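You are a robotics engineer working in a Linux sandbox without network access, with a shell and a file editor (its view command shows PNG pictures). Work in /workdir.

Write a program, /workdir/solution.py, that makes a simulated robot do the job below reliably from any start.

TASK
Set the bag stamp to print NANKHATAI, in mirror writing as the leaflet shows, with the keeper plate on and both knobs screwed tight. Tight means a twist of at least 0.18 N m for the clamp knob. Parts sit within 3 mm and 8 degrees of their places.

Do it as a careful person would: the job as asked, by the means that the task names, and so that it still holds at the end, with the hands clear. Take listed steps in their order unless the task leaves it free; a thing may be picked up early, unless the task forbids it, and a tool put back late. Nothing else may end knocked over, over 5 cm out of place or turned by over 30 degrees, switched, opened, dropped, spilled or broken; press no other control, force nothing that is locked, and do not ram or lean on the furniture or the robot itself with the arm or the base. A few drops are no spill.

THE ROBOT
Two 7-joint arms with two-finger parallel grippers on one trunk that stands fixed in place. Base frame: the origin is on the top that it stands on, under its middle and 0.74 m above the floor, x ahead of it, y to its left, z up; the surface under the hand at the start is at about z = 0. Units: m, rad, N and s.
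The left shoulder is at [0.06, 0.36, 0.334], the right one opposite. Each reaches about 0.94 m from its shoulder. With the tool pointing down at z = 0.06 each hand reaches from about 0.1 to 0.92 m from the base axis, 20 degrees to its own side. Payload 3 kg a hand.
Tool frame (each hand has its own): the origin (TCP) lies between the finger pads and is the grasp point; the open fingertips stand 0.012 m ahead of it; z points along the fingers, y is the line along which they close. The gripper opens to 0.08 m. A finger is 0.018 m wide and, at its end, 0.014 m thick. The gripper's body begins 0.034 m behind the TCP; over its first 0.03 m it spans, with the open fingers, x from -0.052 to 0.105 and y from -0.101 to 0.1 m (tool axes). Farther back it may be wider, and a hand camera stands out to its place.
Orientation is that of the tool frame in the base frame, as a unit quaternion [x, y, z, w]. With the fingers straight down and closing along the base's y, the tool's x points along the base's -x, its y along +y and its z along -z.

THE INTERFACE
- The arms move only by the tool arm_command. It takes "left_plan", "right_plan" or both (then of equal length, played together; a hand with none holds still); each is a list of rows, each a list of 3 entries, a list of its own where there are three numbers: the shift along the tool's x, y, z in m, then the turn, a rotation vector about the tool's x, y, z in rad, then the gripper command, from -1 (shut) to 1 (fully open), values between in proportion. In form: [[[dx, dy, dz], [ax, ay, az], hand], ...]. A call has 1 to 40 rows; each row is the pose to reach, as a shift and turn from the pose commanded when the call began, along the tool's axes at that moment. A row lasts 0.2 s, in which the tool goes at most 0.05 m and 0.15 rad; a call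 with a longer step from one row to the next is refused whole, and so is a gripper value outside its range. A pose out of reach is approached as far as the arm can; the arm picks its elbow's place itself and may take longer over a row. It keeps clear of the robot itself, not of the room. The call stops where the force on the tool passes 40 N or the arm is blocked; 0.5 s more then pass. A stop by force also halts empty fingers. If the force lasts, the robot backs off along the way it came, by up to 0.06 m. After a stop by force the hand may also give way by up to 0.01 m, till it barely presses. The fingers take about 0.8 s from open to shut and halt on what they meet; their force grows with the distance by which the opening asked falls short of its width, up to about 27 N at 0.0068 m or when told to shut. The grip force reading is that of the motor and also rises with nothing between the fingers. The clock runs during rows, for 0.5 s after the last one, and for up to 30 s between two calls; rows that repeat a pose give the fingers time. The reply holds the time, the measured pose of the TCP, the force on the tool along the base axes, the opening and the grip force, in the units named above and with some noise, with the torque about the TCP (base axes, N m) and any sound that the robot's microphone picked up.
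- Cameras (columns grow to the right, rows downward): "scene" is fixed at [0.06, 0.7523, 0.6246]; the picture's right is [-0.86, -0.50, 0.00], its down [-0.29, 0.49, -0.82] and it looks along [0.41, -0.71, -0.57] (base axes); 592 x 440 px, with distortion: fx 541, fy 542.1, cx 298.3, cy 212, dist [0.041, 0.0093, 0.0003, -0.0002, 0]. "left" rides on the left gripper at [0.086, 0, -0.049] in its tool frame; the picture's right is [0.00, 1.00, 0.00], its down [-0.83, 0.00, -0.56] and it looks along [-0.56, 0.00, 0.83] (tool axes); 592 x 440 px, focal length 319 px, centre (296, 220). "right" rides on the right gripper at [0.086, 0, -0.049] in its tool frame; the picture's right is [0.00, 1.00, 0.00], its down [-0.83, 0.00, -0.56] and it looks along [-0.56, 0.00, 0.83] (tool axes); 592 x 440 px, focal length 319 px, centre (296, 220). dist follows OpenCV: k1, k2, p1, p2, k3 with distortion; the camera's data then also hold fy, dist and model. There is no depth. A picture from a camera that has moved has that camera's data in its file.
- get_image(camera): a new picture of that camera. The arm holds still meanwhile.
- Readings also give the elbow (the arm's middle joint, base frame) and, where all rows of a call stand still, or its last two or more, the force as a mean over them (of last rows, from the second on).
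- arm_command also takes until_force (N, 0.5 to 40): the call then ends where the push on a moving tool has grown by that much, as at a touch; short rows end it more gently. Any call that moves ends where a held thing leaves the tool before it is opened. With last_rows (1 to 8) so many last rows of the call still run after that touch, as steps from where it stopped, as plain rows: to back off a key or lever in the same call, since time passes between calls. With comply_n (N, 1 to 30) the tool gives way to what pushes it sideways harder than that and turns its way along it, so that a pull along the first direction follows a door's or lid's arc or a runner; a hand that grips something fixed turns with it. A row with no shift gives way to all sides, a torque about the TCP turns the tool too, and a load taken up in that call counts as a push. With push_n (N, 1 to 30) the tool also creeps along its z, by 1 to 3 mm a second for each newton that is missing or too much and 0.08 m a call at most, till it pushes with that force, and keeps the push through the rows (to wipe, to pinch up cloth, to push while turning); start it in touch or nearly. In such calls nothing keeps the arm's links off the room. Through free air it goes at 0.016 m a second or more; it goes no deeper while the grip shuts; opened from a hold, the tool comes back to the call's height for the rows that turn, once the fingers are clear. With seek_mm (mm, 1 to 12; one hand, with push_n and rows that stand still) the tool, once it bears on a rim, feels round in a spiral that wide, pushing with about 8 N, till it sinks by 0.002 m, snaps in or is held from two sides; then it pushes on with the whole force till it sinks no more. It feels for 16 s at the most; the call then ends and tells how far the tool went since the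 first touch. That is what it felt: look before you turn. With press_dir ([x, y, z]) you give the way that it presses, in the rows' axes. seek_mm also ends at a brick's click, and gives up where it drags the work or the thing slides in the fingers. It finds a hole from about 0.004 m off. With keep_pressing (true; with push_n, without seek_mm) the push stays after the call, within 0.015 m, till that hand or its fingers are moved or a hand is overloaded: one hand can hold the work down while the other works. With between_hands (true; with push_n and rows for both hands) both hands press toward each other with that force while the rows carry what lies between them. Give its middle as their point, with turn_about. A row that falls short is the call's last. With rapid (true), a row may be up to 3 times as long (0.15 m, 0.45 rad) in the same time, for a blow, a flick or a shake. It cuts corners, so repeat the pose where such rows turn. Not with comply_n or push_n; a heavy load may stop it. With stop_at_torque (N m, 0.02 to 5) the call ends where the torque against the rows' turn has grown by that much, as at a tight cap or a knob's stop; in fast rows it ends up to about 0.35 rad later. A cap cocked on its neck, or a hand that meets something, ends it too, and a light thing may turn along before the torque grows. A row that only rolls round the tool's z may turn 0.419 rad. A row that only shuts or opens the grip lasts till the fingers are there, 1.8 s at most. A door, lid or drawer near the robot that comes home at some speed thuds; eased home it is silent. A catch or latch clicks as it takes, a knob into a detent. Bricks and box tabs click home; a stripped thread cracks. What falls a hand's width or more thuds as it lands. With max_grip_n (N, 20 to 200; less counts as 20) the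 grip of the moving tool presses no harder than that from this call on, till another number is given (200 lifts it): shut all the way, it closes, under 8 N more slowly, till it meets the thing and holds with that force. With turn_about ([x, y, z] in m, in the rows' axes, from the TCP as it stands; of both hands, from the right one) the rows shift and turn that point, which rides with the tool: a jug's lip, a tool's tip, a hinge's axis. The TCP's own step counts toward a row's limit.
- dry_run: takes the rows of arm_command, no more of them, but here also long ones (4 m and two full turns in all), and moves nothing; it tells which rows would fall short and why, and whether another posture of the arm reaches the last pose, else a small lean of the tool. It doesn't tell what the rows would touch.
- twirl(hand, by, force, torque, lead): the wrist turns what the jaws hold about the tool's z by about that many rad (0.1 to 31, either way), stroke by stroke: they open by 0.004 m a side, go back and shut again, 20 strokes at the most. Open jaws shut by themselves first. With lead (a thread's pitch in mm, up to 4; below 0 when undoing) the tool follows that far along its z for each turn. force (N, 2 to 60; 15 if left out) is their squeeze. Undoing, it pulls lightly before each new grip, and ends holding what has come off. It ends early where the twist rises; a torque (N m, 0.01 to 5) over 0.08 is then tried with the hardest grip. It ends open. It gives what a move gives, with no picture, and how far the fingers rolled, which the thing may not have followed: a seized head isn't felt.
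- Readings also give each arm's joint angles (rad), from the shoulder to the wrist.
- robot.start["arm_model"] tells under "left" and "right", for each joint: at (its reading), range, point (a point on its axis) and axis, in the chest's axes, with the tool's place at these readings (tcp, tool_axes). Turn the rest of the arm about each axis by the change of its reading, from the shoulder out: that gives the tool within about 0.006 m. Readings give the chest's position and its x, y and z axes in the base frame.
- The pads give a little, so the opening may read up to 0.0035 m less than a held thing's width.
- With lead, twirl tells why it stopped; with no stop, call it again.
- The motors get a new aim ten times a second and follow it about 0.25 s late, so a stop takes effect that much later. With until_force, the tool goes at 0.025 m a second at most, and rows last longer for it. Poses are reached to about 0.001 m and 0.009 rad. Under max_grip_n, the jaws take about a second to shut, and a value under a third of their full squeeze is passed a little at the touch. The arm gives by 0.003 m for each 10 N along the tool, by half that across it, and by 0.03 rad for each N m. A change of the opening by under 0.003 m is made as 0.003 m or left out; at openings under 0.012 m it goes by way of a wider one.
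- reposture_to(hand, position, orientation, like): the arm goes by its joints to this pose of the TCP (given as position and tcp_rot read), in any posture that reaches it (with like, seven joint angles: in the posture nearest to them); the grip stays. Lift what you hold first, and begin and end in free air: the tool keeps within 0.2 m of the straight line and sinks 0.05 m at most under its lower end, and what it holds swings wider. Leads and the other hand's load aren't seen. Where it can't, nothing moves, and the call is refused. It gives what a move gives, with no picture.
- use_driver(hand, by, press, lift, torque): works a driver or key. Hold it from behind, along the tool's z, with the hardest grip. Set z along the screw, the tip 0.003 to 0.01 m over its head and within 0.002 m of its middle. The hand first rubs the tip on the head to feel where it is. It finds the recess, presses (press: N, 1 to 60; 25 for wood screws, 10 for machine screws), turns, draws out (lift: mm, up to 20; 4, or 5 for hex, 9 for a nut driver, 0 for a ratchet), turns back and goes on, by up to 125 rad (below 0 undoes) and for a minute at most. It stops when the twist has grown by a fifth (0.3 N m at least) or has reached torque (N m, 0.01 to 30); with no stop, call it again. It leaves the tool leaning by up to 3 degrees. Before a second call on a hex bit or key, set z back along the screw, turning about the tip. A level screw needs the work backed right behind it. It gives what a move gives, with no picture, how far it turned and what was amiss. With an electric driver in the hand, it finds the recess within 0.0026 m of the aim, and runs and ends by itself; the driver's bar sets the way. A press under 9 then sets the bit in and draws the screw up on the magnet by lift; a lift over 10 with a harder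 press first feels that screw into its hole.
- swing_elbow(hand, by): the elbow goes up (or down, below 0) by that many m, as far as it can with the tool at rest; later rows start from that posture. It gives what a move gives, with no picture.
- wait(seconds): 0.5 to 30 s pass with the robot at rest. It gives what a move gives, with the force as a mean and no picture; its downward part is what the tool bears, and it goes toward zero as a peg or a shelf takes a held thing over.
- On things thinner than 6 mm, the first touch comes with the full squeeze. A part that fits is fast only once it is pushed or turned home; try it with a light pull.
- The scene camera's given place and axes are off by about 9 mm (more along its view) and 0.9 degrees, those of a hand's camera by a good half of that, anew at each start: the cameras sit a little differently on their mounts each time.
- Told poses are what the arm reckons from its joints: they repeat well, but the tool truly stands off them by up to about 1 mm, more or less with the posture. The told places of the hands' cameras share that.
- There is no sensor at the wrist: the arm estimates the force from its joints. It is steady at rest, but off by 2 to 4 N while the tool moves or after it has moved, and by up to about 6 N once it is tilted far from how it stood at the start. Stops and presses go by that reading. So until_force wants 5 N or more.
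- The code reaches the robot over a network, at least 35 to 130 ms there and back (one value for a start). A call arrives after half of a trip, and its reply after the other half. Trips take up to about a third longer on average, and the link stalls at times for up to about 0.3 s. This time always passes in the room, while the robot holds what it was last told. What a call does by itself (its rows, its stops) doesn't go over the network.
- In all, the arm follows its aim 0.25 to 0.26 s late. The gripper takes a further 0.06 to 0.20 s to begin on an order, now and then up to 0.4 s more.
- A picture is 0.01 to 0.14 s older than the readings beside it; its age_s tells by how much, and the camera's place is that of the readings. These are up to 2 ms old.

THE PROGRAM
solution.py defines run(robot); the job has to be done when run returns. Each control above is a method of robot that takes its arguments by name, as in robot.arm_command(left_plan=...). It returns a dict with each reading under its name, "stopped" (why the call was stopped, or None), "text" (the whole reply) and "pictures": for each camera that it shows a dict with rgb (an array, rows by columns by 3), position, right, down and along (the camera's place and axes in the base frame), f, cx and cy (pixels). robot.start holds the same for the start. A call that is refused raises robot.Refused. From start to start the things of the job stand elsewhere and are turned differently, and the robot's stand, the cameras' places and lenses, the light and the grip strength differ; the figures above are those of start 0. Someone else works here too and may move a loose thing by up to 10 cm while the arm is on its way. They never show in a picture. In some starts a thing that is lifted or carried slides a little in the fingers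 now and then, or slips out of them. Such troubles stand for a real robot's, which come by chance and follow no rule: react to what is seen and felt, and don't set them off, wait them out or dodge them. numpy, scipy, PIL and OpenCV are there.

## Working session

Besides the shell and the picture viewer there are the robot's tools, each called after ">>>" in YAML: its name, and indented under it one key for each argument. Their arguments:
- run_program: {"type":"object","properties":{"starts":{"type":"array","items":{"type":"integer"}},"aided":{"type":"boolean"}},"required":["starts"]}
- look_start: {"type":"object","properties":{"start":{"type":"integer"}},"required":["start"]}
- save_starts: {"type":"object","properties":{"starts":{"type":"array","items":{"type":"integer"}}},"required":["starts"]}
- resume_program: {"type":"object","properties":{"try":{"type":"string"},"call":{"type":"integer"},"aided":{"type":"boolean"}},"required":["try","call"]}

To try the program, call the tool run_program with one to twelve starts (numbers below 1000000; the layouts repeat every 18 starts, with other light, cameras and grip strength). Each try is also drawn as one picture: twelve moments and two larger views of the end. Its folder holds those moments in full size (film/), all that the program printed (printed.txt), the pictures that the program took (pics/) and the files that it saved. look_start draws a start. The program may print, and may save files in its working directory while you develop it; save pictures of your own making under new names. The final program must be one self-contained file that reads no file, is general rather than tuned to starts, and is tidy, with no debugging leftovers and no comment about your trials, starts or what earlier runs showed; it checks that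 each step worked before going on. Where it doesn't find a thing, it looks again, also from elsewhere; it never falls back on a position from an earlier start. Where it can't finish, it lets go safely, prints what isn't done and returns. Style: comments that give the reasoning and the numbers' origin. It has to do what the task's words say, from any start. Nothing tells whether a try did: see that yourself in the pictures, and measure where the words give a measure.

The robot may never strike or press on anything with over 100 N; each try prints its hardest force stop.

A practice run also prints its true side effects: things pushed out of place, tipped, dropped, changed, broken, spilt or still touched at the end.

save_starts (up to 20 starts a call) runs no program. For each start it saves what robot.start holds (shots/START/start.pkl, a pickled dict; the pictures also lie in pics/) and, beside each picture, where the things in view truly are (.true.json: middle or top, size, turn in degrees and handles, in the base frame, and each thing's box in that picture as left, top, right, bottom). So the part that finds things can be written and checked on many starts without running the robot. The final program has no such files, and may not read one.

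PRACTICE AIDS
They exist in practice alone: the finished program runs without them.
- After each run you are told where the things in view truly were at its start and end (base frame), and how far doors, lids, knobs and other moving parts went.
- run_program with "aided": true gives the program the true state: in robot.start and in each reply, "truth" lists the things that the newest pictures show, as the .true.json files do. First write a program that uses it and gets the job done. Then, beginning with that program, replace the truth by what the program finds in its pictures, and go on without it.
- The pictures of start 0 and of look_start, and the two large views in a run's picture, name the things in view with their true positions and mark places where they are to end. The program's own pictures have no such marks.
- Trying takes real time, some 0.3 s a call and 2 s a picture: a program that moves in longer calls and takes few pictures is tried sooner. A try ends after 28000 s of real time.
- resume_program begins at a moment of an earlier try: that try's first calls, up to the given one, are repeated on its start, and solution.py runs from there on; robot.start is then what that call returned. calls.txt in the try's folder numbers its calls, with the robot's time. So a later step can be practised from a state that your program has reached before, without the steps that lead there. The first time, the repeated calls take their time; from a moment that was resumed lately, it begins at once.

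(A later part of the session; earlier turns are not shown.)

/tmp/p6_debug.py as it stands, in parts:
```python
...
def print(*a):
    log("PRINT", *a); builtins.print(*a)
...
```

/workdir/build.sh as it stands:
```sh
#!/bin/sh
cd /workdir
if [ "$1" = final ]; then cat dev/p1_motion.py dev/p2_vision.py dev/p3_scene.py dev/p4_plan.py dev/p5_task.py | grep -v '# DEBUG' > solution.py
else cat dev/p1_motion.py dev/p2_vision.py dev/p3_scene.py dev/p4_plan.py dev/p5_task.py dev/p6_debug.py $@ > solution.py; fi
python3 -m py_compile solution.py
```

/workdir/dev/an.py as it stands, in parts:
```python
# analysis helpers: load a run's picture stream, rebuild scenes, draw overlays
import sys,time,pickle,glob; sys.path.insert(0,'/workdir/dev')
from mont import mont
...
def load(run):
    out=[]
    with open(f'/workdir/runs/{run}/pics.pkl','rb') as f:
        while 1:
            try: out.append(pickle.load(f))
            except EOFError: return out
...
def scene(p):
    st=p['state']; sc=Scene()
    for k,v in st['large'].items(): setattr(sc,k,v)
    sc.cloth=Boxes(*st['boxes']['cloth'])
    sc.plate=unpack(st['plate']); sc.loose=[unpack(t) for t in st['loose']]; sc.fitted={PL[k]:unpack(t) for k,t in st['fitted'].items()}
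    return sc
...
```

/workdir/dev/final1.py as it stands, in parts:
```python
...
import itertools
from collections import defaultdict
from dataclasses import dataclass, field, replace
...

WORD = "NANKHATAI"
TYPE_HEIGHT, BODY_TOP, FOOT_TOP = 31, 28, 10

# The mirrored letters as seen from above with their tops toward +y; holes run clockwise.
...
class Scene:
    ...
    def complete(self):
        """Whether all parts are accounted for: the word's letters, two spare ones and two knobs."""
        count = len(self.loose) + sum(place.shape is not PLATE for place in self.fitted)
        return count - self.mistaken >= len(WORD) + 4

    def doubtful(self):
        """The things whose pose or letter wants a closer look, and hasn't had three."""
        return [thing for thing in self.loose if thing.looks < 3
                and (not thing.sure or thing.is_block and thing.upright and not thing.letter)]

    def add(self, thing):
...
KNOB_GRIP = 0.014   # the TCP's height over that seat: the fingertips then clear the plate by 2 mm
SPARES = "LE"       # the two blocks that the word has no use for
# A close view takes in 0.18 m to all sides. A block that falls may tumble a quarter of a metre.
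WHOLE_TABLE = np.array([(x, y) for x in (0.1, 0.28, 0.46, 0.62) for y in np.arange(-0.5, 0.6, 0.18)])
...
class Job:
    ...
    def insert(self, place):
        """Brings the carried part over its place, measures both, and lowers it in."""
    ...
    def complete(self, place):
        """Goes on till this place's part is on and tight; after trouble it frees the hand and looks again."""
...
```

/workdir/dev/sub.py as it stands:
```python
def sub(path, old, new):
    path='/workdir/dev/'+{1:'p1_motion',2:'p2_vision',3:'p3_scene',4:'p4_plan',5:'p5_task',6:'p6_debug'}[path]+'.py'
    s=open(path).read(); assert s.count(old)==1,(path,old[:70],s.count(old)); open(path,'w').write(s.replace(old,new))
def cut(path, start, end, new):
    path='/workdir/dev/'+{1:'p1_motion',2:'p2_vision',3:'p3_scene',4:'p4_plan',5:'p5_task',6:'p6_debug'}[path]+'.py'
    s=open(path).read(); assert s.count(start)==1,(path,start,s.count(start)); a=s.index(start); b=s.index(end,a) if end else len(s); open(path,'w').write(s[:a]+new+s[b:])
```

View /workdir/v/a.png

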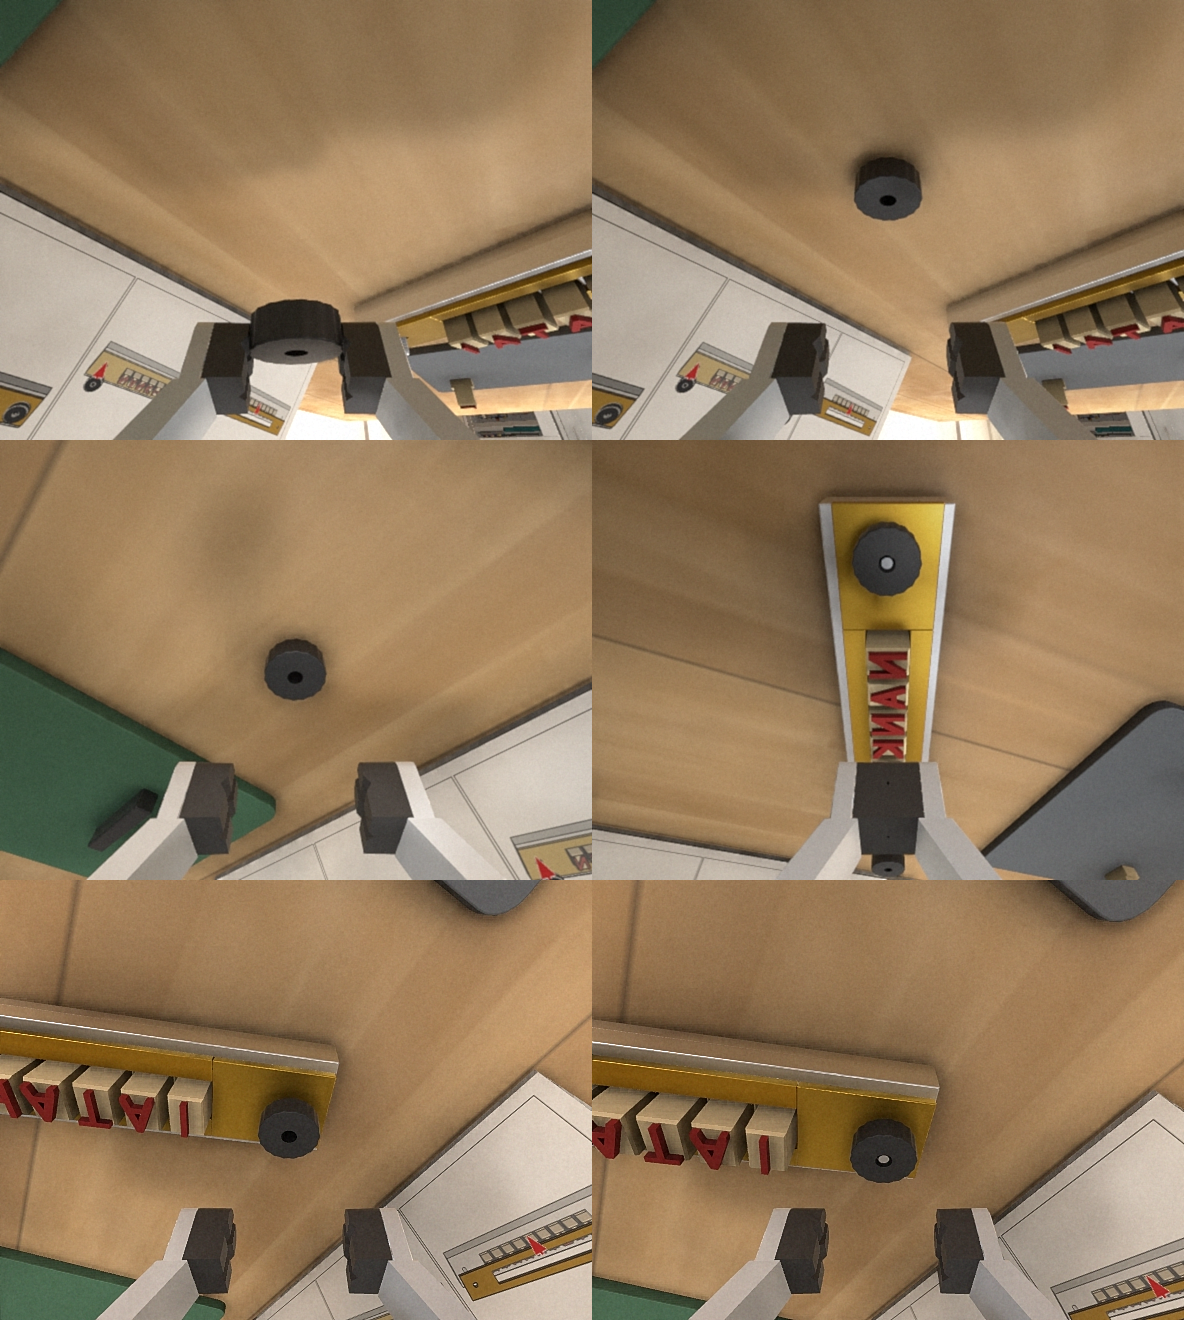

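```bash
cd /workdir; python3 - <<'E'
import sys; sys.path.insert(0,'/workdir/dev')
from sub import *
sub(5,'SPARES = "LE"       # the two blocks that the word has no use for\n','')
sub(2,'WORD = "NANKHATAI"\n','WORD = "NANKHATAI"\nSPARES = "LE"       # the two blocks that the word has no use for\n')
sub(3,'''        return count - self.mistaken >= len(WORD) + 4
''','''        return count - self.mistaken >= len(WORD + SPARES) + 2
''')
sub(3,'''        """The things whose pose or letter wants a closer look, and hasn't had three."""
        return [thing for thing in self.loose if thing.looks < 3
                and (not thing.sure or thing.is_block and thing.upright and not thing.letter)]
''','''        """The things whose pose or letter wants a closer look, and hasn't had three. If a letter has
        been read more often than the set holds it, each of those blocks gets one."""
        read = Counter(thing.letter for thing in (*self.loose, *self.fitted.values()) if thing.letter)
        surplus = read - Counter(WORD + SPARES)
        return [thing for thing in self.loose if thing.letter in surplus and not thing.looks
                or thing.looks < 3 and (not thing.sure or thing.is_block and thing.upright and not thing.letter)]
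''')
sub(1,'from collections import defaultdict','from collections import Counter, defaultdict')
E
export OMP_NUM_THREADS=1; python3 - <<'E'
exec(open('dev/an.py').read().split("if __name__")[0])
P=load('030_start94')
for i in (40,49,52,73,90):
    sc=scene(P[i]); print(i,[(str(t),(t.middle*1e3).round(0)) for t in sc.doubtful()], sc.complete())
E
./build.sh final; diff solution.py dev/final1.py; cp solution.py dev/final2.py
```

```text
40 [('block', array([470., 485.,  13.]))] True
49 [] False
52 [('block I', array([314., 244.,  21.])), ('block I', array([320., 396.,  21.]))] True
73 [('block I', array([314., 243.,  21.])), ('block I', array([320., 396.,  21.])), ('block', array([485., 290.,  13.]))] True
90 [] True
12c12
< from collections import Counter, defaultdict
---
> from collections import defaultdict
765d764
< SPARES = "LE"       # the two blocks that the word has no use for
1294c1293
<         return count - self.mistaken >= len(WORD + SPARES) + 2
---
>         return count - self.mistaken >= len(WORD) + 4
1297,1302c1296,1298
<         """The things whose pose or letter wants a closer look, and hasn't had three. If a letter has
<         been read more often than the set holds it, each of those blocks gets one."""
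<         read = Counter(thing.letter for thing in (*self.loose, *self.fitted.values()) if thing.letter)
<         surplus = read - Counter(WORD + SPARES)
<         return [thing for thing in self.loose if thing.letter in surplus and not thing.looks
<                 or thing.looks < 3 and (not thing.sure or thing.is_block and thing.upright and not thing.letter)]
---
>         """The things whose pose or letter wants a closer look, and hasn't had three."""
>         return [thing for thing in self.loose if thing.looks < 3
>                 and (not thing.sure or thing.is_block and thing.upright and not thing.letter)]
1957a1954
> SPARES = "LE"       # the two blocks that the word has no use for
```

>>> run_program:
  starts: [114,115,116,117,118,119,120,121,122,123,124,130]

```text
start 114: the program ran to its end; ended at 1550 s after 923 calls; force stops 0; side effects: none; picture: runs/032_start114/film.png
truly, at the start (base frame, m): stamp holder middle [0.306, 0.034, 0.017], turned -9.0 degrees; letter a block middle [0.184, 0.366, 0.007], turned 150.0 degrees; letter n block middle [0.195, 0.315, 0.007], turned -154.0 degrees; letter k block middle [0.271, 0.386, 0.024], turned -48.0 degrees; letter h block middle [0.484, 0.35, 0.007], turned -129.0 degrees; letter a block middle [0.325, 0.214, 0.024], turned 9.0 degrees; letter t block middle [0.188, 0.223, 0.011], turned -90.0 degrees; letter a block middle [0.326, 0.388, 0.024], turned -136.0 degrees; letter i block middle [0.471, 0.246, 0.007], turned -77.0 degrees; keeper plate middle [0.349, -0.244, 0.022], turned 3.0 degrees; clamp knob middle [0.262, -0.19, 0.014], turned -58.0 degrees; clamp knob middle [0.307, -0.312, 0.014], turned -34.0 degrees; stamp leaflet middle [0.622, -0.07,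 0.133], turned -92.0 degrees; letter l block middle [0.405, 0.335, 0.024], turned -90.0 degrees; keeper board middle [0.35, -0.264, 0.01], turned -87.0 degrees; letter board middle [0.335, 0.31, 0.004], turned -90.0 degrees
truly, at the end (base frame, m): stamp holder middle [0.309, 0.025, 0.017], turned -10.0 degrees; letter n block middle [0.38, 0.013, 0.024], turned 170.0 degrees; letter a block middle [0.256, 0.035, 0.024], turned -10.0 degrees; letter n block middle [0.344, 0.019, 0.024], turned 171.0 degrees; letter k block middle [0.327, 0.023, 0.024], turned -9.0 degrees; letter h block middle [0.309, 0.026, 0.024], turned -9.0 degrees; letter a block middle [0.362, 0.017, 0.024], turned -10.0 degrees; letter t block middle [0.273, 0.032, 0.024], turned -9.0 degrees; letter a block middle [0.291, 0.029, 0.024], turned -9.0 degrees; letter i block middle [0.238, 0.038, 0.024], turned 170.0 degrees; keeper plate middle [0.309, 0.025, 0.02], turned 170.0 degrees; clamp knob middle [0.196, 0.045, 0.028], turned 126.0 degrees; clamp knob middle [0.422, 0.006, 0.028], turned -177.0 degrees; red towel middle [0.47, -0.484, 0.021], its own corners [[0.528, -0.578, 0.004], [0.454, -0.511, 0.001], [0.38, -0.479, 0.005], [0.515, -0.42, 0.007]], 20% lying open; letter l block middle [0.405, 0.335, 0.024], turned -90.0 degrees
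the left arm refuses reposture_to: it found no way there; nothing moved
the left arm was stopped on its way: stopped (left hand): the held thing left the tool; the commanded pose is now the measured one
the block was lost on the way
the block isn't where it was
the left arm refuses reposture_to: it found no way there; nothing moved
the left arm refuses reposture_to: it found no way there; nothing moved
The stamp is set to print NANKHATAI.

start 115: the program ran to its end; ended at 945 s after 619 calls; force stops 0; side effects: none; picture: runs/032_start115/film.png
truly, at the start (base frame, m): stamp holder middle [0.367, -0.084, 0.017], turned 59.0 degrees; letter n block middle [0.251, 0.092, 0.024], turned -39.0 degrees; letter a block middle [0.323, 0.133, 0.024], turned 112.0 degrees; letter n block middle [0.474, 0.149, 0.007], turned 161.0 degrees; letter k block middle [0.35, 0.328, 0.016], turned -85.0 degrees; letter h block middle [0.352, 0.22, 0.024], turned 90.0 degrees; letter a block middle [0.341, 0.185, 0.024], turned 130.0 degrees; letter t block middle [0.421, 0.102, 0.024], turned 173.0 degrees; letter a block middle [0.22, 0.259, 0.016], turned -152.0 degrees; letter i block middle [0.453, 0.25, 0.024], turned -177.0 degrees; keeper plate middle [0.345, -0.313, 0.022], turned 6.0 degrees; clamp knob middle [0.392, -0.409, 0.014], turned -24.0 degrees; clamp knob middle [0.379, -0.257, 0.014], turned 113.0 degrees; stamp leaflet middle [0.613, 0.052, 0.133], turned -85.0 degrees; letter l block middle [0.412, 0.215, 0.024], turned -93.0 degrees; letter board middle [0.341, 0.194, 0.004], turned -93.0 degrees
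truly, at the end (base frame, m): stamp holder middle [0.368, -0.084, 0.017], turned 59.0 degrees; letter n block middle [0.331, -0.146, 0.024], turned -121.0 degrees; letter a block middle [0.378, -0.069, 0.024], turned -121.0 degrees; letter n block middle [0.35, -0.115, 0.024], turned -121.0 degrees; letter k block middle [0.359, -0.099, 0.024], turned -121.0 degrees; letter h block middle [0.368, -0.084, 0.024], turned 59.0 degrees; letter a block middle [0.34, -0.13, 0.024], turned -121.0 degrees; letter t block middle [0.386, -0.053, 0.024], turned -121.0 degrees; letter a block middle [0.396, -0.038, 0.024], turned -121.0 degrees; letter i block middle [0.405, -0.022, 0.024], turned 59.0 degrees; keeper plate middle [0.368, -0.084, 0.02], turned -121.0 degrees; clamp knob middle [0.427, 0.015, 0.028], turned -15.0 degrees; clamp knob middle [0.309, -0.182, 0.028], turned -56.0 degrees; red towel middle [0.47, -0.584, 0.021], its own corners [[0.528, -0.678, 0.004], [0.454, -0.611, 0.001], [0.38, -0.579, 0.005], [0.515, -0.52, 0.007]], 20% lying open
The stamp is set to print NANKHATAI.

start 116: the program ran to its end; ended at 1075 s after 709 calls; force stops 0; side effects: none; picture: runs/032_start116/film.png
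truly, at the start (base frame, m): stamp holder middle [0.357, -0.198, 0.017], turned 165.0 degrees; letter n block middle [0.479, -0.014, 0.016], turned -50.0 degrees; letter a block middle [0.321, 0.07, 0.024], turned 18.0 degrees; letter n block middle [0.323, 0.139, 0.024], turned -131.0 degrees; letter k block middle [0.227, 0.069, 0.024], turned -138.0 degrees; letter h block middle [0.377, 0.044, 0.024], turned -113.0 degrees; letter a block middle [0.248, 0.184, 0.024], turned 179.0 degrees; letter t block middle [0.285, 0.014, 0.024], turned 129.0 degrees; letter a block middle [0.433, 0.243, 0.007], turned -21.0 degrees; letter i block middle [0.311, 0.249, 0.007], turned -54.0 degrees; keeper plate middle [0.355, -0.415, 0.022], turned 0.0 degrees; clamp knob middle [0.237, -0.525, 0.011], turned 34.0 degrees; clamp knob middle [0.335, -0.354, 0.014], turned 18.0 degrees; stamp leaflet middle [0.621, -0.175, 0.133], turned -90.0 degrees; letter l block middle [0.405, 0.135, 0.024], turned -90.0 degrees; keeper board middle [0.355, -0.435, 0.01], turned -90.0 degrees
truly, at the end (base frame, m): stamp holder middle [0.358, -0.201, 0.017], turned 164.0 degrees; letter n block middle [0.393, -0.21, 0.024], turned -16.0 degrees; letter a block middle [0.41, -0.215, 0.024], turned -16.0 degrees; letter n block middle [0.428, -0.22, 0.024], turned 164.0 degrees; letter k block middle [0.376, -0.205, 0.024], turned -16.0 degrees; letter h block middle [0.358, -0.2, 0.024], turned 164.0 degrees; letter a block middle [0.341, -0.195, 0.024], turned -16.0 degrees; letter t block middle [0.324, -0.19, 0.024], turned -16.0 degrees; letter a block middle [0.307, -0.186, 0.024], turned -16.0 degrees; letter i block middle [0.289, -0.181, 0.024], turned 164.0 degrees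; keeper plate middle [0.358, -0.2, 0.02], turned -16.0 degrees; clamp knob middle [0.248, -0.169, 0.028], turned 71.0 degrees; clamp knob middle [0.469, -0.232, 0.028], turned -159.0 degrees; keeper board middle [0.355, -0.435, 0.01], turned -90.0 degrees
The stamp is set to print NANKHATAI.

start 117: the program ran to its end; ended at 1304 s after 869 calls; force stops 0; side effects: none; picture: runs/032_start117/film.png
truly, at the start (base frame, m): stamp holder middle [0.299, 0.061, 0.017], turned -173.0 degrees; letter n block middle [0.431, 0.379, 0.011], turned -88.0 degrees; letter a block middle [0.199, 0.173, 0.007], turned -165.0 degrees; letter n block middle [0.305, 0.333, 0.024], turned -35.0 degrees; letter k block middle [0.178, 0.268, 0.024], turned 2.0 degrees; letter h block middle [0.364, 0.448, 0.007], turned 143.0 degrees; letter a block middle [0.264, 0.225, 0.024], turned -79.0 degrees; letter t block middle [0.305, 0.273, 0.024], turned -143.0 degrees; letter a block middle [0.373, 0.273, 0.024], turned -73.0 degrees; letter i block middle [0.352, 0.201, 0.024], turned 94.0 degrees; keeper plate middle [0.305, -0.215, 0.022], turned 0.0 degrees; clamp knob middle [0.296, -0.154, 0.014], turned -28.0 degrees; clamp knob middle [0.248, -0.326, 0.011], turned 80.0 degrees; stamp leaflet middle [0.551, 0.114, 0.133], turned -90.0 degrees; letter l block middle [0.355, 0.335, 0.024], turned -90.0 degrees; letter board middle [0.285, 0.31, 0.004], turned -90.0 degrees
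truly, at the end (base frame, m): stamp holder middle [0.298, 0.061, 0.017], turned -173.0 degrees; letter n block middle [0.262, 0.057, 0.024], turned 7.0 degrees; letter a block middle [0.316, 0.063, 0.024], turned -173.0 degrees; letter n block middle [0.227, 0.052, 0.024], turned -172.0 degrees; letter k block middle [0.28, 0.059, 0.024], turned -173.0 degrees; letter h block middle [0.298, 0.061, 0.024], turned -173.0 degrees; letter a block middle [0.352, 0.068, 0.024], turned -173.0 degrees; letter t block middle [0.334, 0.066, 0.024], turned -173.0 degrees; letter a block middle [0.244, 0.054, 0.024], turned -173.0 degrees; letter i block middle [0.37, 0.07, 0.024], turned 7.0 degrees; keeper plate middle [0.298, 0.062, 0.02], turned -173.0 degrees; clamp knob middle [0.184, 0.047, 0.028], turned -2.0 degrees; clamp knob middle [0.412, 0.076, 0.028], turned 163.0 degrees; red towel middle [0.42, -0.484, 0.021], its own corners [[0.478, -0.578, 0.004], [0.404, -0.511, 0.001], [0.33, -0.479, 0.005], [0.465, -0.42, 0.007]], 20% lying open; letter l block middle [0.355, 0.335, 0.024], turned -90.0 degrees
the right arm finds no way to [ 0.257 -0.331  0.076]
The stamp is set to print NANKHATAI.

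start 118: the program ran to its end; ended at 1293 s after 855 calls; force stops 0; side effects: none; picture: runs/032_start118/film.png
truly, at the start (base frame, m): stamp holder middle [0.335, -0.054, 0.017], turned 166.0 degrees; letter n block middle [0.347, 0.165, 0.024], turned 10.0 degrees; letter a block middle [0.304, 0.064, 0.007], turned 102.0 degrees; letter n block middle [0.459, 0.082, 0.007], turned 90.0 degrees; letter k block middle [0.326, 0.285, 0.024], turned -169.0 degrees; letter h block middle [0.203, 0.142, 0.011], turned -95.0 degrees; letter a block middle [0.43, 0.274, 0.024], turned -113.0 degrees; letter t block middle [0.399, 0.122, 0.024], turned -57.0 degrees; letter a block middle [0.228, 0.305, 0.024], turned -62.0 degrees; letter i block middle [0.215, 0.253, 0.016], turned 16.0 degrees; keeper plate middle [0.368, -0.289, 0.022], turned 0.0 degrees; clamp knob middle [0.235, -0.382, 0.014], turned -13.0 degrees; clamp knob middle [0.37, -0.348, 0.014], turned 174.0 degrees; letter l block middle [0.408, 0.238, 0.024], turned -88.0 degrees; stamp leaflet middle [0.625, -0.075, 0.133], turned -90.0 degrees; letter board middle [0.339, 0.211, 0.004], turned -88.0 degrees
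truly, at the end (base frame, m): stamp holder middle [0.332, -0.055, 0.017], turned 166.0 degrees; letter n block middle [0.402, -0.072, 0.024], turned -14.0 degrees; letter a block middle [0.314, -0.051, 0.024], turned -14.0 degrees; letter n block middle [0.367, -0.063, 0.024], turned 166.0 degrees; letter k block middle [0.349, -0.059, 0.024], turned -14.0 degrees; letter h block middle [0.332, -0.055, 0.024], turned -14.0 degrees; letter a block middle [0.384, -0.067, 0.024], turned -14.0 degrees; letter t block middle [0.297, -0.046, 0.024], turned -14.0 degrees; letter a block middle [0.279, -0.042, 0.024], turned -14.0 degrees; letter i block middle [0.262, -0.038, 0.024], turned 166.0 degrees; keeper plate middle [0.331, -0.054, 0.02], turned -14.0 degrees; clamp knob middle [0.22, -0.027, 0.028], turned -82.0 degrees; clamp knob middle [0.444, -0.082, 0.028], turned 173.0 degrees; red towel middle [0.47, -0.584, 0.021], its own corners [[0.528, -0.678, 0.004], [0.454, -0.611, 0.001], [0.38, -0.579, 0.005], [0.515, -0.52, 0.007]], 20% lying open
the left arm finds no way to [0.193 0.142 0.073]
the left arm finds no way to [0.193 0.142 0.073]
the left arm was stopped on its way: stopped (left hand): the held thing left the tool; the commanded pose is now the measured one
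the block I was lost on the way
The stamp is set to print NANKHATAI.

start 119: the program ran to its end; ended at 1194 s after 682 calls; force stops 0; side effects: none; picture: runs/032_start119/film.png
truly, at the start (base frame, m): stamp holder middle [0.319, 0.099, 0.017], turned -52.0 degrees; letter n block middle [0.201, 0.354, 0.007], turned -179.0 degrees; letter a block middle [0.443, 0.455, 0.024], turned 77.0 degrees; letter n block middle [0.361, 0.327, 0.024], turned 30.0 degrees; letter k block middle [0.366, 0.284, 0.024], turned -162.0 degrees; letter h block middle [0.245, 0.509, 0.011], turned 6.0 degrees; letter a block middle [0.371, 0.395, 0.024], turned -166.0 degrees; letter t block middle [0.443, 0.397, 0.024], turned 100.0 degrees; letter a block middle [0.326, 0.281, 0.024], turned -89.0 degrees; letter i block middle [0.397, 0.495, 0.007], turned -101.0 degrees; keeper plate middle [0.355, -0.165, 0.022], turned 0.0 degrees; clamp knob middle [0.346, -0.292, 0.006], turned -5.0 degrees; clamp knob middle [0.336, -0.113, 0.014], turned -101.0 degrees; stamp leaflet middle [0.621, 0.048, 0.133], turned -89.0 degrees; letter e block middle [0.265, 0.335, 0.024], turned -90.0 degrees; letter l block middle [0.405, 0.385, 0.024], turned -90.0 degrees
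truly, at the end (base frame, m): stamp holder middle [0.318, 0.094, 0.017], turned -53.0 degrees; letter n block middle [0.34, 0.066, 0.024], turned -53.0 degrees; letter a block middle [0.351, 0.052, 0.024], turned -53.0 degrees; letter n block middle [0.362, 0.037, 0.024], turned -53.0 degrees; letter k block middle [0.33, 0.08, 0.024], turned -53.0 degrees; letter h block middle [0.319, 0.095, 0.024], turned -53.0 degrees; letter a block middle [0.308, 0.109, 0.024], turned -53.0 degrees; letter t block middle [0.297, 0.123, 0.024], turned -53.0 degrees; letter a block middle [0.286, 0.137, 0.024], turned -53.0 degrees; letter i block middle [0.275, 0.152, 0.024], turned 127.0 degrees; keeper plate middle [0.319, 0.094, 0.02], turned -52.0 degrees; clamp knob middle [0.249, 0.186, 0.028], turned 145.0 degrees; clamp knob middle [0.388, 0.003, 0.028], turned -160.0 degrees; letter l block middle [0.405, 0.385, 0.024], turned -90.0 degrees; red towel middle [0.47, -0.434, 0.021], its own corners [[0.528, -0.528, 0.004], [0.454, -0.46, 0.001], [0.38, -0.429, 0.005], [0.516, -0.37, 0.007]], 20% lying open; letter e block middle [0.265, 0.335, 0.024], turned -90.0 degrees
The stamp is set to print NANKHATAI.

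start 120: the program ran to its end; ended at 1213 s after 812 calls; force stops 1, the hardest at 40 N; side effects: none; picture: runs/032_start120/film.png
truly, at the start (base frame, m): stamp holder middle [0.307, -0.066, 0.017], turned 154.0 degrees; letter n block middle [0.43, 0.326, 0.013], turned -90.0 degrees; letter a block middle [0.309, 0.243, 0.024], turned -18.0 degrees; letter k block middle [0.478, 0.151, 0.007], turned -32.0 degrees; letter h block middle [0.316, 0.354, 0.011], turned 7.0 degrees; letter a block middle [0.412, 0.141, 0.024], turned 171.0 degrees; letter a block middle [0.365, 0.141, 0.024], turned -57.0 degrees; letter i block middle [0.383, 0.101, 0.024], turned -152.0 degrees; keeper plate middle [0.355, -0.315, 0.022], turned 0.0 degrees; clamp knob middle [0.352, -0.257, 0.014], turned -159.0 degrees; clamp knob middle [0.255, -0.44, 0.006], turned -167.0 degrees; stamp leaflet middle [0.62, -0.108, 0.133], turned -93.0 degrees; keeper board middle [0.355, -0.335, 0.01], turned -90.0 degrees; letter l block middle [0.405, 0.235, 0.024], turned -90.0 degrees; letter board middle [0.335, 0.21, 0.004], turned -90.0 degrees; red towel middle [0.47, -0.584, 0.021], its own corners [[0.528, -0.678, 0.004], [0.454, -0.611, 0.001], [0.38, -0.579, 0.005], [0.515, -0.52, 0.007]], 20% lying open
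truly, at the end (base frame, m): stamp holder middle [0.307, -0.062, 0.017], turned 153.0 degrees; letter n block middle [0.371, -0.095, 0.024], turned -27.0 degrees; letter a block middle [0.259, -0.038, 0.024], turned -27.0 degrees; letter n block middle [0.339, -0.078, 0.024], turned 153.0 degrees; letter k block middle [0.323, -0.07, 0.024], turned -27.0 degrees; letter h block middle [0.307, -0.062, 0.024], turned 153.0 degrees; letter a block middle [0.355, -0.086, 0.024], turned -27.0 degrees; letter t block middle [0.275, -0.046, 0.024], turned -27.0 degrees; letter a block middle [0.291, -0.054, 0.024], turned -27.0 degrees; letter i block middle [0.243, -0.03, 0.024], turned 153.0 degrees; keeper plate middle [0.307, -0.063, 0.02], turned -27.0 degrees; clamp knob middle [0.409, -0.114, 0.028], turned -166.0 degrees; clamp knob middle [0.204, -0.01, 0.028], turned 136.0 degrees; red towel middle [0.47, -0.584, 0.021], its own corners [[0.528, -0.678, 0.004], [0.454, -0.611, 0.001], [0.38, -0.579, 0.005], [0.515, -0.52, 0.007]], 20% lying open
there is no room to take the block that way
the left arm finds no way to [0.178 0.135 0.073]
the left arm finds no way to [0.178 0.135 0.073]
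The stamp is set to print NANKHATAI.

start 121: the program ran to its end; ended at 1120 s after 730 calls; force stops 0; side effects: none; picture: runs/032_start121/film.png
truly, at the start (base frame, m): stamp holder middle [0.334, -0.02, 0.017], turned -101.0 degrees; letter n block middle [0.356, 0.244, 0.024], turned 124.0 degrees; letter a block middle [0.397, 0.178, 0.024], turned 109.0 degrees; letter n block middle [0.473, 0.28, 0.007], turned 10.0 degrees; letter k block middle [0.341, 0.193, 0.024], turned -69.0 degrees; letter h block middle [0.273, 0.315, 0.024], turned 160.0 degrees; letter a block middle [0.206, 0.325, 0.007], turned 160.0 degrees; letter t block middle [0.479, 0.221, 0.011], turned -84.0 degrees; letter a block middle [0.218, 0.202, 0.024], turned 93.0 degrees; letter i block middle [0.265, 0.371, 0.024], turned 47.0 degrees; keeper plate middle [0.356, -0.268, 0.022], turned -4.0 degrees; clamp knob middle [0.271, -0.325, 0.014], turned 153.0 degrees; clamp knob middle [0.36, -0.336, 0.014], turned -34.0 degrees; stamp leaflet middle [0.625, -0.077, 0.133], turned -91.0 degrees; letter l block middle [0.404, 0.289, 0.024], turned -95.0 degrees; letter board middle [0.332, 0.271, 0.004], turned -95.0 degrees
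truly, at the end (base frame, m): stamp holder middle [0.333, -0.02, 0.017], turned -101.0 degrees; letter n block middle [0.319, -0.091, 0.024], turned 79.0 degrees; letter a block middle [0.322, -0.073, 0.024], turned -101.0 degrees; letter n block middle [0.326, -0.055, 0.024], turned 79.0 degrees; letter k block middle [0.329, -0.038, 0.024], turned -101.0 degrees; letter h block middle [0.333, -0.02, 0.024], turned -101.0 degrees; letter a block middle [0.344, 0.033, 0.024], turned -101.0 degrees; letter t block middle [0.34, 0.015, 0.024], turned -101.0 degrees; letter a block middle [0.337, -0.002, 0.024], turned -101.0 degrees; letter i block middle [0.347, 0.05, 0.024], turned 79.0 degrees; keeper plate middle [0.333, -0.02, 0.02], turned -101.0 degrees; clamp knob middle [0.355, 0.092, 0.028], turned -53.0 degrees; clamp knob middle [0.31, -0.133, 0.028], turned -28.0 degrees; red towel middle [0.47, -0.534, 0.021], its own corners [[0.528, -0.628, 0.004], [0.454, -0.56, 0.001], [0.38, -0.529, 0.005], [0.516, -0.47, 0.007]], 20% lying open
the left arm finds no way to [0.206 0.337 0.076]
the left arm finds no way to [0.204 0.337 0.074]
the left hand is stuck: stopped in row 5 (left hand): the held thing left the tool; the commanded pose is now the measured one
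the block was lost on the way
The stamp is set to print NANKHATAI.

start 122: the program ran to its end; ended at 1388 s after 869 calls; force stops 0; side effects: none; picture: runs/032_start122/film.png
truly, at the start (base frame, m): stamp holder middle [0.285, -0.133, 0.017], turned 17.0 degrees; letter n block middle [0.365, 0.079, 0.007], turned 168.0 degrees; letter a block middle [0.427, 0.152, 0.024], turned -4.0 degrees; letter n block middle [0.211, 0.327, 0.011], turned -95.0 degrees; letter k block middle [0.232, 0.156, 0.024], turned 34.0 degrees; letter h block middle [0.369, 0.174, 0.024], turned -85.0 degrees; letter a block middle [0.284, 0.089, 0.007], turned 121.0 degrees; letter t block middle [0.445, 0.325, 0.016], turned 78.0 degrees; letter a block middle [0.217, 0.298, 0.007], turned -43.0 degrees; letter i block middle [0.317, 0.17, 0.024], turned -97.0 degrees; keeper plate middle [0.346, -0.302, 0.022], turned -3.0 degrees; clamp knob middle [0.349, -0.406, 0.014], turned 95.0 degrees; stamp leaflet middle [0.622, -0.185, 0.133], turned -90.0 degrees; letter l block middle [0.41, 0.23, 0.024], turned -102.0 degrees; letter board middle [0.337, 0.22, 0.004], turned -102.0 degrees; letter e block middle [0.263, 0.209, 0.024], turned -102.0 degrees
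truly, at the end (base frame, m): stamp holder middle [0.287, -0.13, 0.017], turned 16.0 degrees; letter n block middle [0.217, -0.15, 0.024], turned -164.0 degrees; letter a block middle [0.235, -0.146, 0.024], turned -163.0 degrees; letter n block middle [0.252, -0.141, 0.024], turned 16.0 degrees; letter k block middle [0.269, -0.136, 0.024], turned -164.0 degrees; letter h block middle [0.287, -0.13, 0.024], turned 16.0 degrees; letter a block middle [0.339, -0.115, 0.024], turned -163.0 degrees; letter t block middle [0.321, -0.12, 0.024], turned -164.0 degrees; letter a block middle [0.304, -0.125, 0.024], turned -164.0 degrees; letter i block middle [0.356, -0.11, 0.024], turned -164.0 degrees; keeper plate middle [0.287, -0.13, 0.02], turned 17.0 degrees; clamp knob middle [0.397, -0.098, 0.028], turned 114.0 degrees; clamp knob middle [0.176, -0.163, 0.028], turned 120.0 degrees; red towel middle [0.47, -0.584, 0.021], its own corners [[0.528, -0.678, 0.004], [0.454, -0.611, 0.001], [0.38, -0.579, 0.005], [0.515, -0.52, 0.007]], 20% lying open
there is no room to take the block that way
the left hand is stuck: stopped in row 5 (left hand): the held thing left the tool; the commanded pose is now the measured one
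the block H was lost on the way
the fingers didn't shut on the block as they should
The stamp is set to print NANKHATAI.

start 123: the program ran to its end; ended at 1262 s after 852 calls; force stops 0; side effects: none; picture: runs/032_start123/film.png
truly, at the start (base frame, m): stamp holder middle [0.332, 0.047, 0.017], turned 168.0 degrees; letter n block middle [0.308, 0.448, 0.007], turned -100.0 degrees; letter a block middle [0.192, 0.237, 0.007], turned 169.0 degrees; letter n block middle [0.416, 0.283, 0.024], turned -13.0 degrees; letter k block middle [0.402, 0.195, 0.013], turned 90.0 degrees; letter h block middle [0.201, 0.286, 0.007], turned 94.0 degrees; letter a block middle [0.37, 0.285, 0.024], turned -113.0 degrees; letter t block middle [0.2, 0.374, 0.007], turned 101.0 degrees; letter a block middle [0.337, 0.231, 0.024], turned 104.0 degrees; letter i block middle [0.327, 0.268, 0.024], turned -115.0 degrees; keeper plate middle [0.352, -0.176, 0.022], turned 10.0 degrees; clamp knob middle [0.238, -0.252, 0.014], turned -8.0 degrees; clamp knob middle [0.398, -0.342, 0.006], turned -18.0 degrees; stamp leaflet middle [0.623, -0.057, 0.133], turned -90.0 degrees; letter l block middle [0.405, 0.335, 0.024], turned -90.0 degrees; keeper board middle [0.356, -0.196, 0.01], turned -80.0 degrees
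truly, at the end (base frame, m): stamp holder middle [0.331, 0.047, 0.017], turned 166.0 degrees; letter n block middle [0.366, 0.039, 0.024], turned -13.0 degrees; letter a block middle [0.314, 0.051, 0.024], turned -14.0 degrees; letter n block middle [0.402, 0.031, 0.024], turned -13.0 degrees; letter k block middle [0.349, 0.043, 0.024], turned -13.0 degrees; letter h block middle [0.332, 0.047, 0.024], turned -14.0 degrees; letter a block middle [0.384, 0.035, 0.024], turned -14.0 degrees; letter t block middle [0.297, 0.056, 0.024], turned -14.0 degrees; letter a block middle [0.279, 0.06, 0.024], turned -14.0 degrees; letter i block middle [0.261, 0.064, 0.024], turned 166.0 degrees; keeper plate middle [0.332, 0.048, 0.02], turned -13.0 degrees; clamp knob middle [0.22, 0.074, 0.028], turned 140.0 degrees; clamp knob middle [0.443, 0.021, 0.028], turned -49.0 degrees; red towel middle [0.47, -0.484, 0.021], its own corners [[0.528, -0.578, 0.004], [0.454, -0.511, 0.001], [0.38, -0.479, 0.005], [0.515, -0.42, 0.007]], 20% lying open; letter l block middle [0.405, 0.335, 0.024], turned -90.0 degrees
The stamp is set to print NANKHATAI.

start 124: the program ran to its end; ended at 1074 s after 706 calls; force stops 0; side effects: none; picture: runs/032_start124/film.png
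truly, at the start (base frame, m): stamp holder middle [0.315, -0.015, 0.017], turned -178.0 degrees; letter n block middle [0.316, 0.121, 0.024], turned 81.0 degrees; letter a block middle [0.356, 0.287, 0.024], turned 117.0 degrees; letter n block middle [0.415, 0.315, 0.024], turned -132.0 degrees; letter k block middle [0.45, 0.073, 0.007], turned 122.0 degrees; letter h block middle [0.367, 0.177, 0.024], turned -13.0 degrees; letter a block middle [0.194, 0.31, 0.007], turned 13.0 degrees; letter t block middle [0.402, 0.145, 0.024], turned 142.0 degrees; letter a block middle [0.319, 0.194, 0.024], turned -130.0 degrees; letter i block middle [0.267, 0.074, 0.007], turned 161.0 degrees; keeper plate middle [0.355, -0.315, 0.022], turned 0.0 degrees; clamp knob middle [0.347, -0.259, 0.014], turned -95.0 degrees; stamp leaflet middle [0.612, -0.071, 0.133], turned -91.0 degrees; letter l block middle [0.405, 0.235, 0.024], turned -90.0 degrees; keeper board middle [0.355, -0.335, 0.01], turned -90.0 degrees; letter board middle [0.335, 0.21, 0.004], turned -90.0 degrees
truly, at the end (base frame, m): stamp holder middle [0.316, -0.013, 0.017], turned -178.0 degrees; letter n block middle [0.28, -0.015, 0.024], turned 2.0 degrees; letter a block middle [0.334, -0.013, 0.024], turned -178.0 degrees; letter n block middle [0.244, -0.016, 0.024], turned -178.0 degrees; letter k block middle [0.298, -0.014, 0.024], turned -179.0 degrees; letter h block middle [0.316, -0.014, 0.024], turned 1.0 degrees; letter a block middle [0.37, -0.012, 0.024], turned -179.0 degrees; letter t block middle [0.353, -0.013, 0.024], turned -178.0 degrees; letter a block middle [0.262, -0.015, 0.024], turned -178.0 degrees; letter i block middle [0.388, -0.012, 0.024], turned 2.0 degrees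; keeper plate middle [0.316, -0.013, 0.02], turned 2.0 degrees; clamp knob middle [0.431, -0.01, 0.028], turned 20.0 degrees; red towel middle [0.47, -0.584, 0.021], its own corners [[0.528, -0.678, 0.004], [0.454, -0.611, 0.001], [0.38, -0.579, 0.005], [0.515, -0.52, 0.007]], 20% lying open
The stamp is set to print NANKHATAI.

start 130: the program ran to its end; ended at 1092 s after 731 calls; force stops 0; side effects: none; picture: runs/032_start130/film.png
truly, at the start (base frame, m): stamp holder middle [0.309, 0.056, 0.017], turned -158.0 degrees; letter n block middle [0.31, 0.327, 0.024], turned -46.0 degrees; letter a block middle [0.366, 0.354, 0.024], turned -55.0 degrees; letter n block middle [0.385, 0.461, 0.011], turned 162.0 degrees; letter k block middle [0.325, 0.368, 0.024], turned 120.0 degrees; letter h block middle [0.26, 0.181, 0.007], turned -118.0 degrees; letter a block middle [0.226, 0.345, 0.024], turned 35.0 degrees; letter t block middle [0.324, 0.461, 0.011], turned 177.0 degrees; letter a block middle [0.332, 0.155, 0.007], turned 20.0 degrees; letter i block middle [0.313, 0.242, 0.024], turned 28.0 degrees; keeper plate middle [0.343, -0.203, 0.022], turned 1.0 degrees; clamp knob middle [0.293, -0.147, 0.014], turned 135.0 degrees; clamp knob middle [0.248, -0.329, 0.006], turned 129.0 degrees; stamp leaflet middle [0.609, -0.041, 0.133], turned -90.0 degrees; letter l block middle [0.405, 0.335, 0.024], turned -90.0 degrees; letter board middle [0.335, 0.31, 0.004], turned -90.0 degrees
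truly, at the end (base frame, m): stamp holder middle [0.308, 0.057, 0.017], turned -159.0 degrees; letter n block middle [0.241, 0.03, 0.024], turned 21.0 degrees; letter a block middle [0.257, 0.037, 0.024], turned -159.0 degrees; letter n block middle [0.274, 0.044, 0.024], turned 21.0 degrees; letter k block middle [0.291, 0.05, 0.024], turned -159.0 degrees; letter h block middle [0.307, 0.057, 0.024], turned 21.0 degrees; letter a block middle [0.324, 0.063, 0.024], turned -159.0 degrees; letter t block middle [0.341, 0.07, 0.024], turned -159.0 degrees; letter a block middle [0.358, 0.076, 0.024], turned -159.0 degrees; letter i block middle [0.375, 0.082, 0.024], turned -159.0 degrees; keeper plate middle [0.308, 0.057, 0.02], turned 21.0 degrees; clamp knob middle [0.2, 0.015, 0.028], turned 125.0 degrees; clamp knob middle [0.415, 0.099, 0.028], turned -121.0 degrees; red towel middle [0.47, -0.484, 0.021], its own corners [[0.528, -0.578, 0.004], [0.454, -0.51, 0.001], [0.38, -0.479, 0.005], [0.516, -0.42, 0.007]], 20% lying open; letter l block middle [0.405, 0.335, 0.024], turned -90.0 degrees
The stamp is set to print NANKHATAI.
```

```bash
cd /workdir; ls runs | grep '^032'; ls runs/032_start124; ls runs/032_start124/pics | tail -5; cat dev/chk.py; cmp solution.py dev/final2.py && echo same
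```

```text
032_start114
032_start115
032_start116
032_start117
032_start118
032_start119
032_start120
032_start121
032_start122
032_start123
032_start124
032_start130
calls.txt
film
film.png
pics
printed.txt
solution.py
668_right.png
678_left.json
678_left.png
755_left.json
755_left.png
import numpy as np,sys
def check(name,h,items):
    th=np.radians([i[3] for i in items if i[0]=='k'][0]); hy=np.radians(h[2]); hy+=np.pi*round((th-hy)/np.pi)
    ax=np.array([[np.cos(hy),np.sin(hy)],[-np.sin(hy),np.cos(hy)]]); word={}; e=a=0; kn=0
    for l,x,y,yaw in items:
        u=ax@(np.array([x,y])-h[:2])*1e3; d=(yaw-np.degrees(hy)+180)%360-180
        if l in 'nhiP': d=(d+90)%180-90
        if l=='O': e=max(e,np.hypot(abs(u[0])-115,u[1])); kn+=1; continue
        k=0 if l=='P' else round(u[0]/18); e=max(e,np.hypot(u[0]-18*k,u[1])); a=max(a,abs(d))
        if l!='P': word[4-k]=l.upper()
    print(name,''.join(word.get(k,'.') for k in range(9)),'knobs',kn,'worst %.1f mm %.0f deg'%(e,a))
for line in sys.stdin:
    if line.strip():
        n,h,*r=line.split(';'); check(n,np.array(h.split(),float),[(s.split()[0],*map(float,s.split()[1:])) for s in r])
same
```

View /workdir/runs/032_start124/film.png

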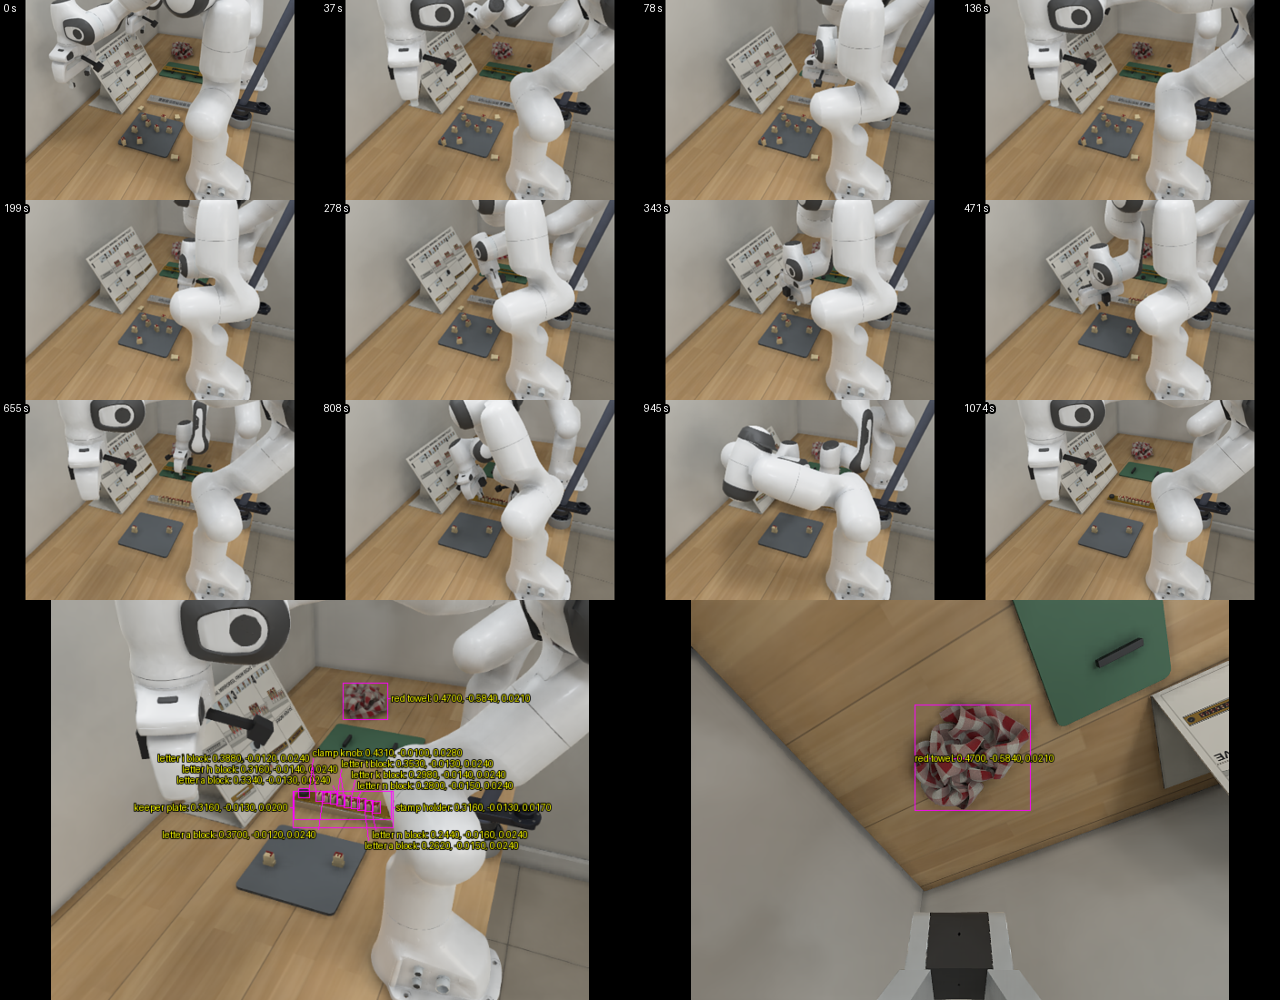

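```bash
cd /workdir; for s in 114 115 116 117 118 119 120 121 122 123 124 130; do echo "== $s"; cat runs/032_start$s/printed.txt | cut -c1-220; done; ls runs/032_start124/film
```

```text
== 114
the left arm refuses reposture_to: it found no way there; nothing moved
the left arm was stopped on its way: stopped (left hand): the held thing left the tool; the commanded pose is now the measured one
the block was lost on the way
the block isn't where it was
the left arm refuses reposture_to: it found no way there; nothing moved
the left arm refuses reposture_to: it found no way there; nothing moved
The stamp is set to print NANKHATAI.
== 115
The stamp is set to print NANKHATAI.
== 116
The stamp is set to print NANKHATAI.
== 117
the right arm finds no way to [ 0.257 -0.331  0.076]
The stamp is set to print NANKHATAI.
== 118
the left arm finds no way to [0.193 0.142 0.073]
the left arm finds no way to [0.193 0.142 0.073]
the left arm was stopped on its way: stopped (left hand): the held thing left the tool; the commanded pose is now the measured one
the block I was lost on the way
The stamp is set to print NANKHATAI.
== 119
The stamp is set to print NANKHATAI.
== 120
there is no room to take the block that way
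the left arm finds no way to [0.178 0.135 0.073]
the left arm finds no way to [0.178 0.135 0.073]
The stamp is set to print NANKHATAI.
== 121
the left arm finds no way to [0.206 0.337 0.076]
the left arm finds no way to [0.204 0.337 0.074]
the left hand is stuck: stopped in row 5 (left hand): the held thing left the tool; the commanded pose is now the measured one
the block was lost on the way
The stamp is set to print NANKHATAI.
== 122
there is no room to take the block that way
the left hand is stuck: stopped in row 5 (left hand): the held thing left the tool; the commanded pose is now the measured one
the block H was lost on the way
the fingers didn't shut on the block as they should
The stamp is set to print NANKHATAI.
== 123
The stamp is set to print NANKHATAI.
== 124
The stamp is set to print NANKHATAI.
== 130
The stamp is set to print NANKHATAI.
00_0s.png
01_37s.png
02_78s.png
03_136s.png
04_199s.png
05_278s.png
06_343s.png
07_471s.png
08_655s.png
09_808s.png
10_945s.png
11_1074s.png
```

```bash
cd /workdir; python3 - <<'E'
from PIL import Image, ImageDraw
import glob,os
S=[114,115,116,117,118,119,120,121,122,123,124,130]
W,H=592,440
for part in range(2):
    im=Image.new('RGB',(W*3,H*2))
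    for i,s in enumerate(S[part*6:part*6+6]):
        fs=sorted(glob.glob(f'runs/032_start{s}/pics/*.png'),key=lambda f:int(os.path.basename(f).split('_')[0]))
        p=Image.open(fs[-1]).convert('RGB'); ImageDraw.Draw(p).text((5,5),f'{s} {os.path.basename(fs[-1])}',fill='yellow')
        im.paste(p,((i%3)*W,(i//3)*H))
    im.save(f'/tmp/end032_{part}.png')
E
```

```text
(no output)
```

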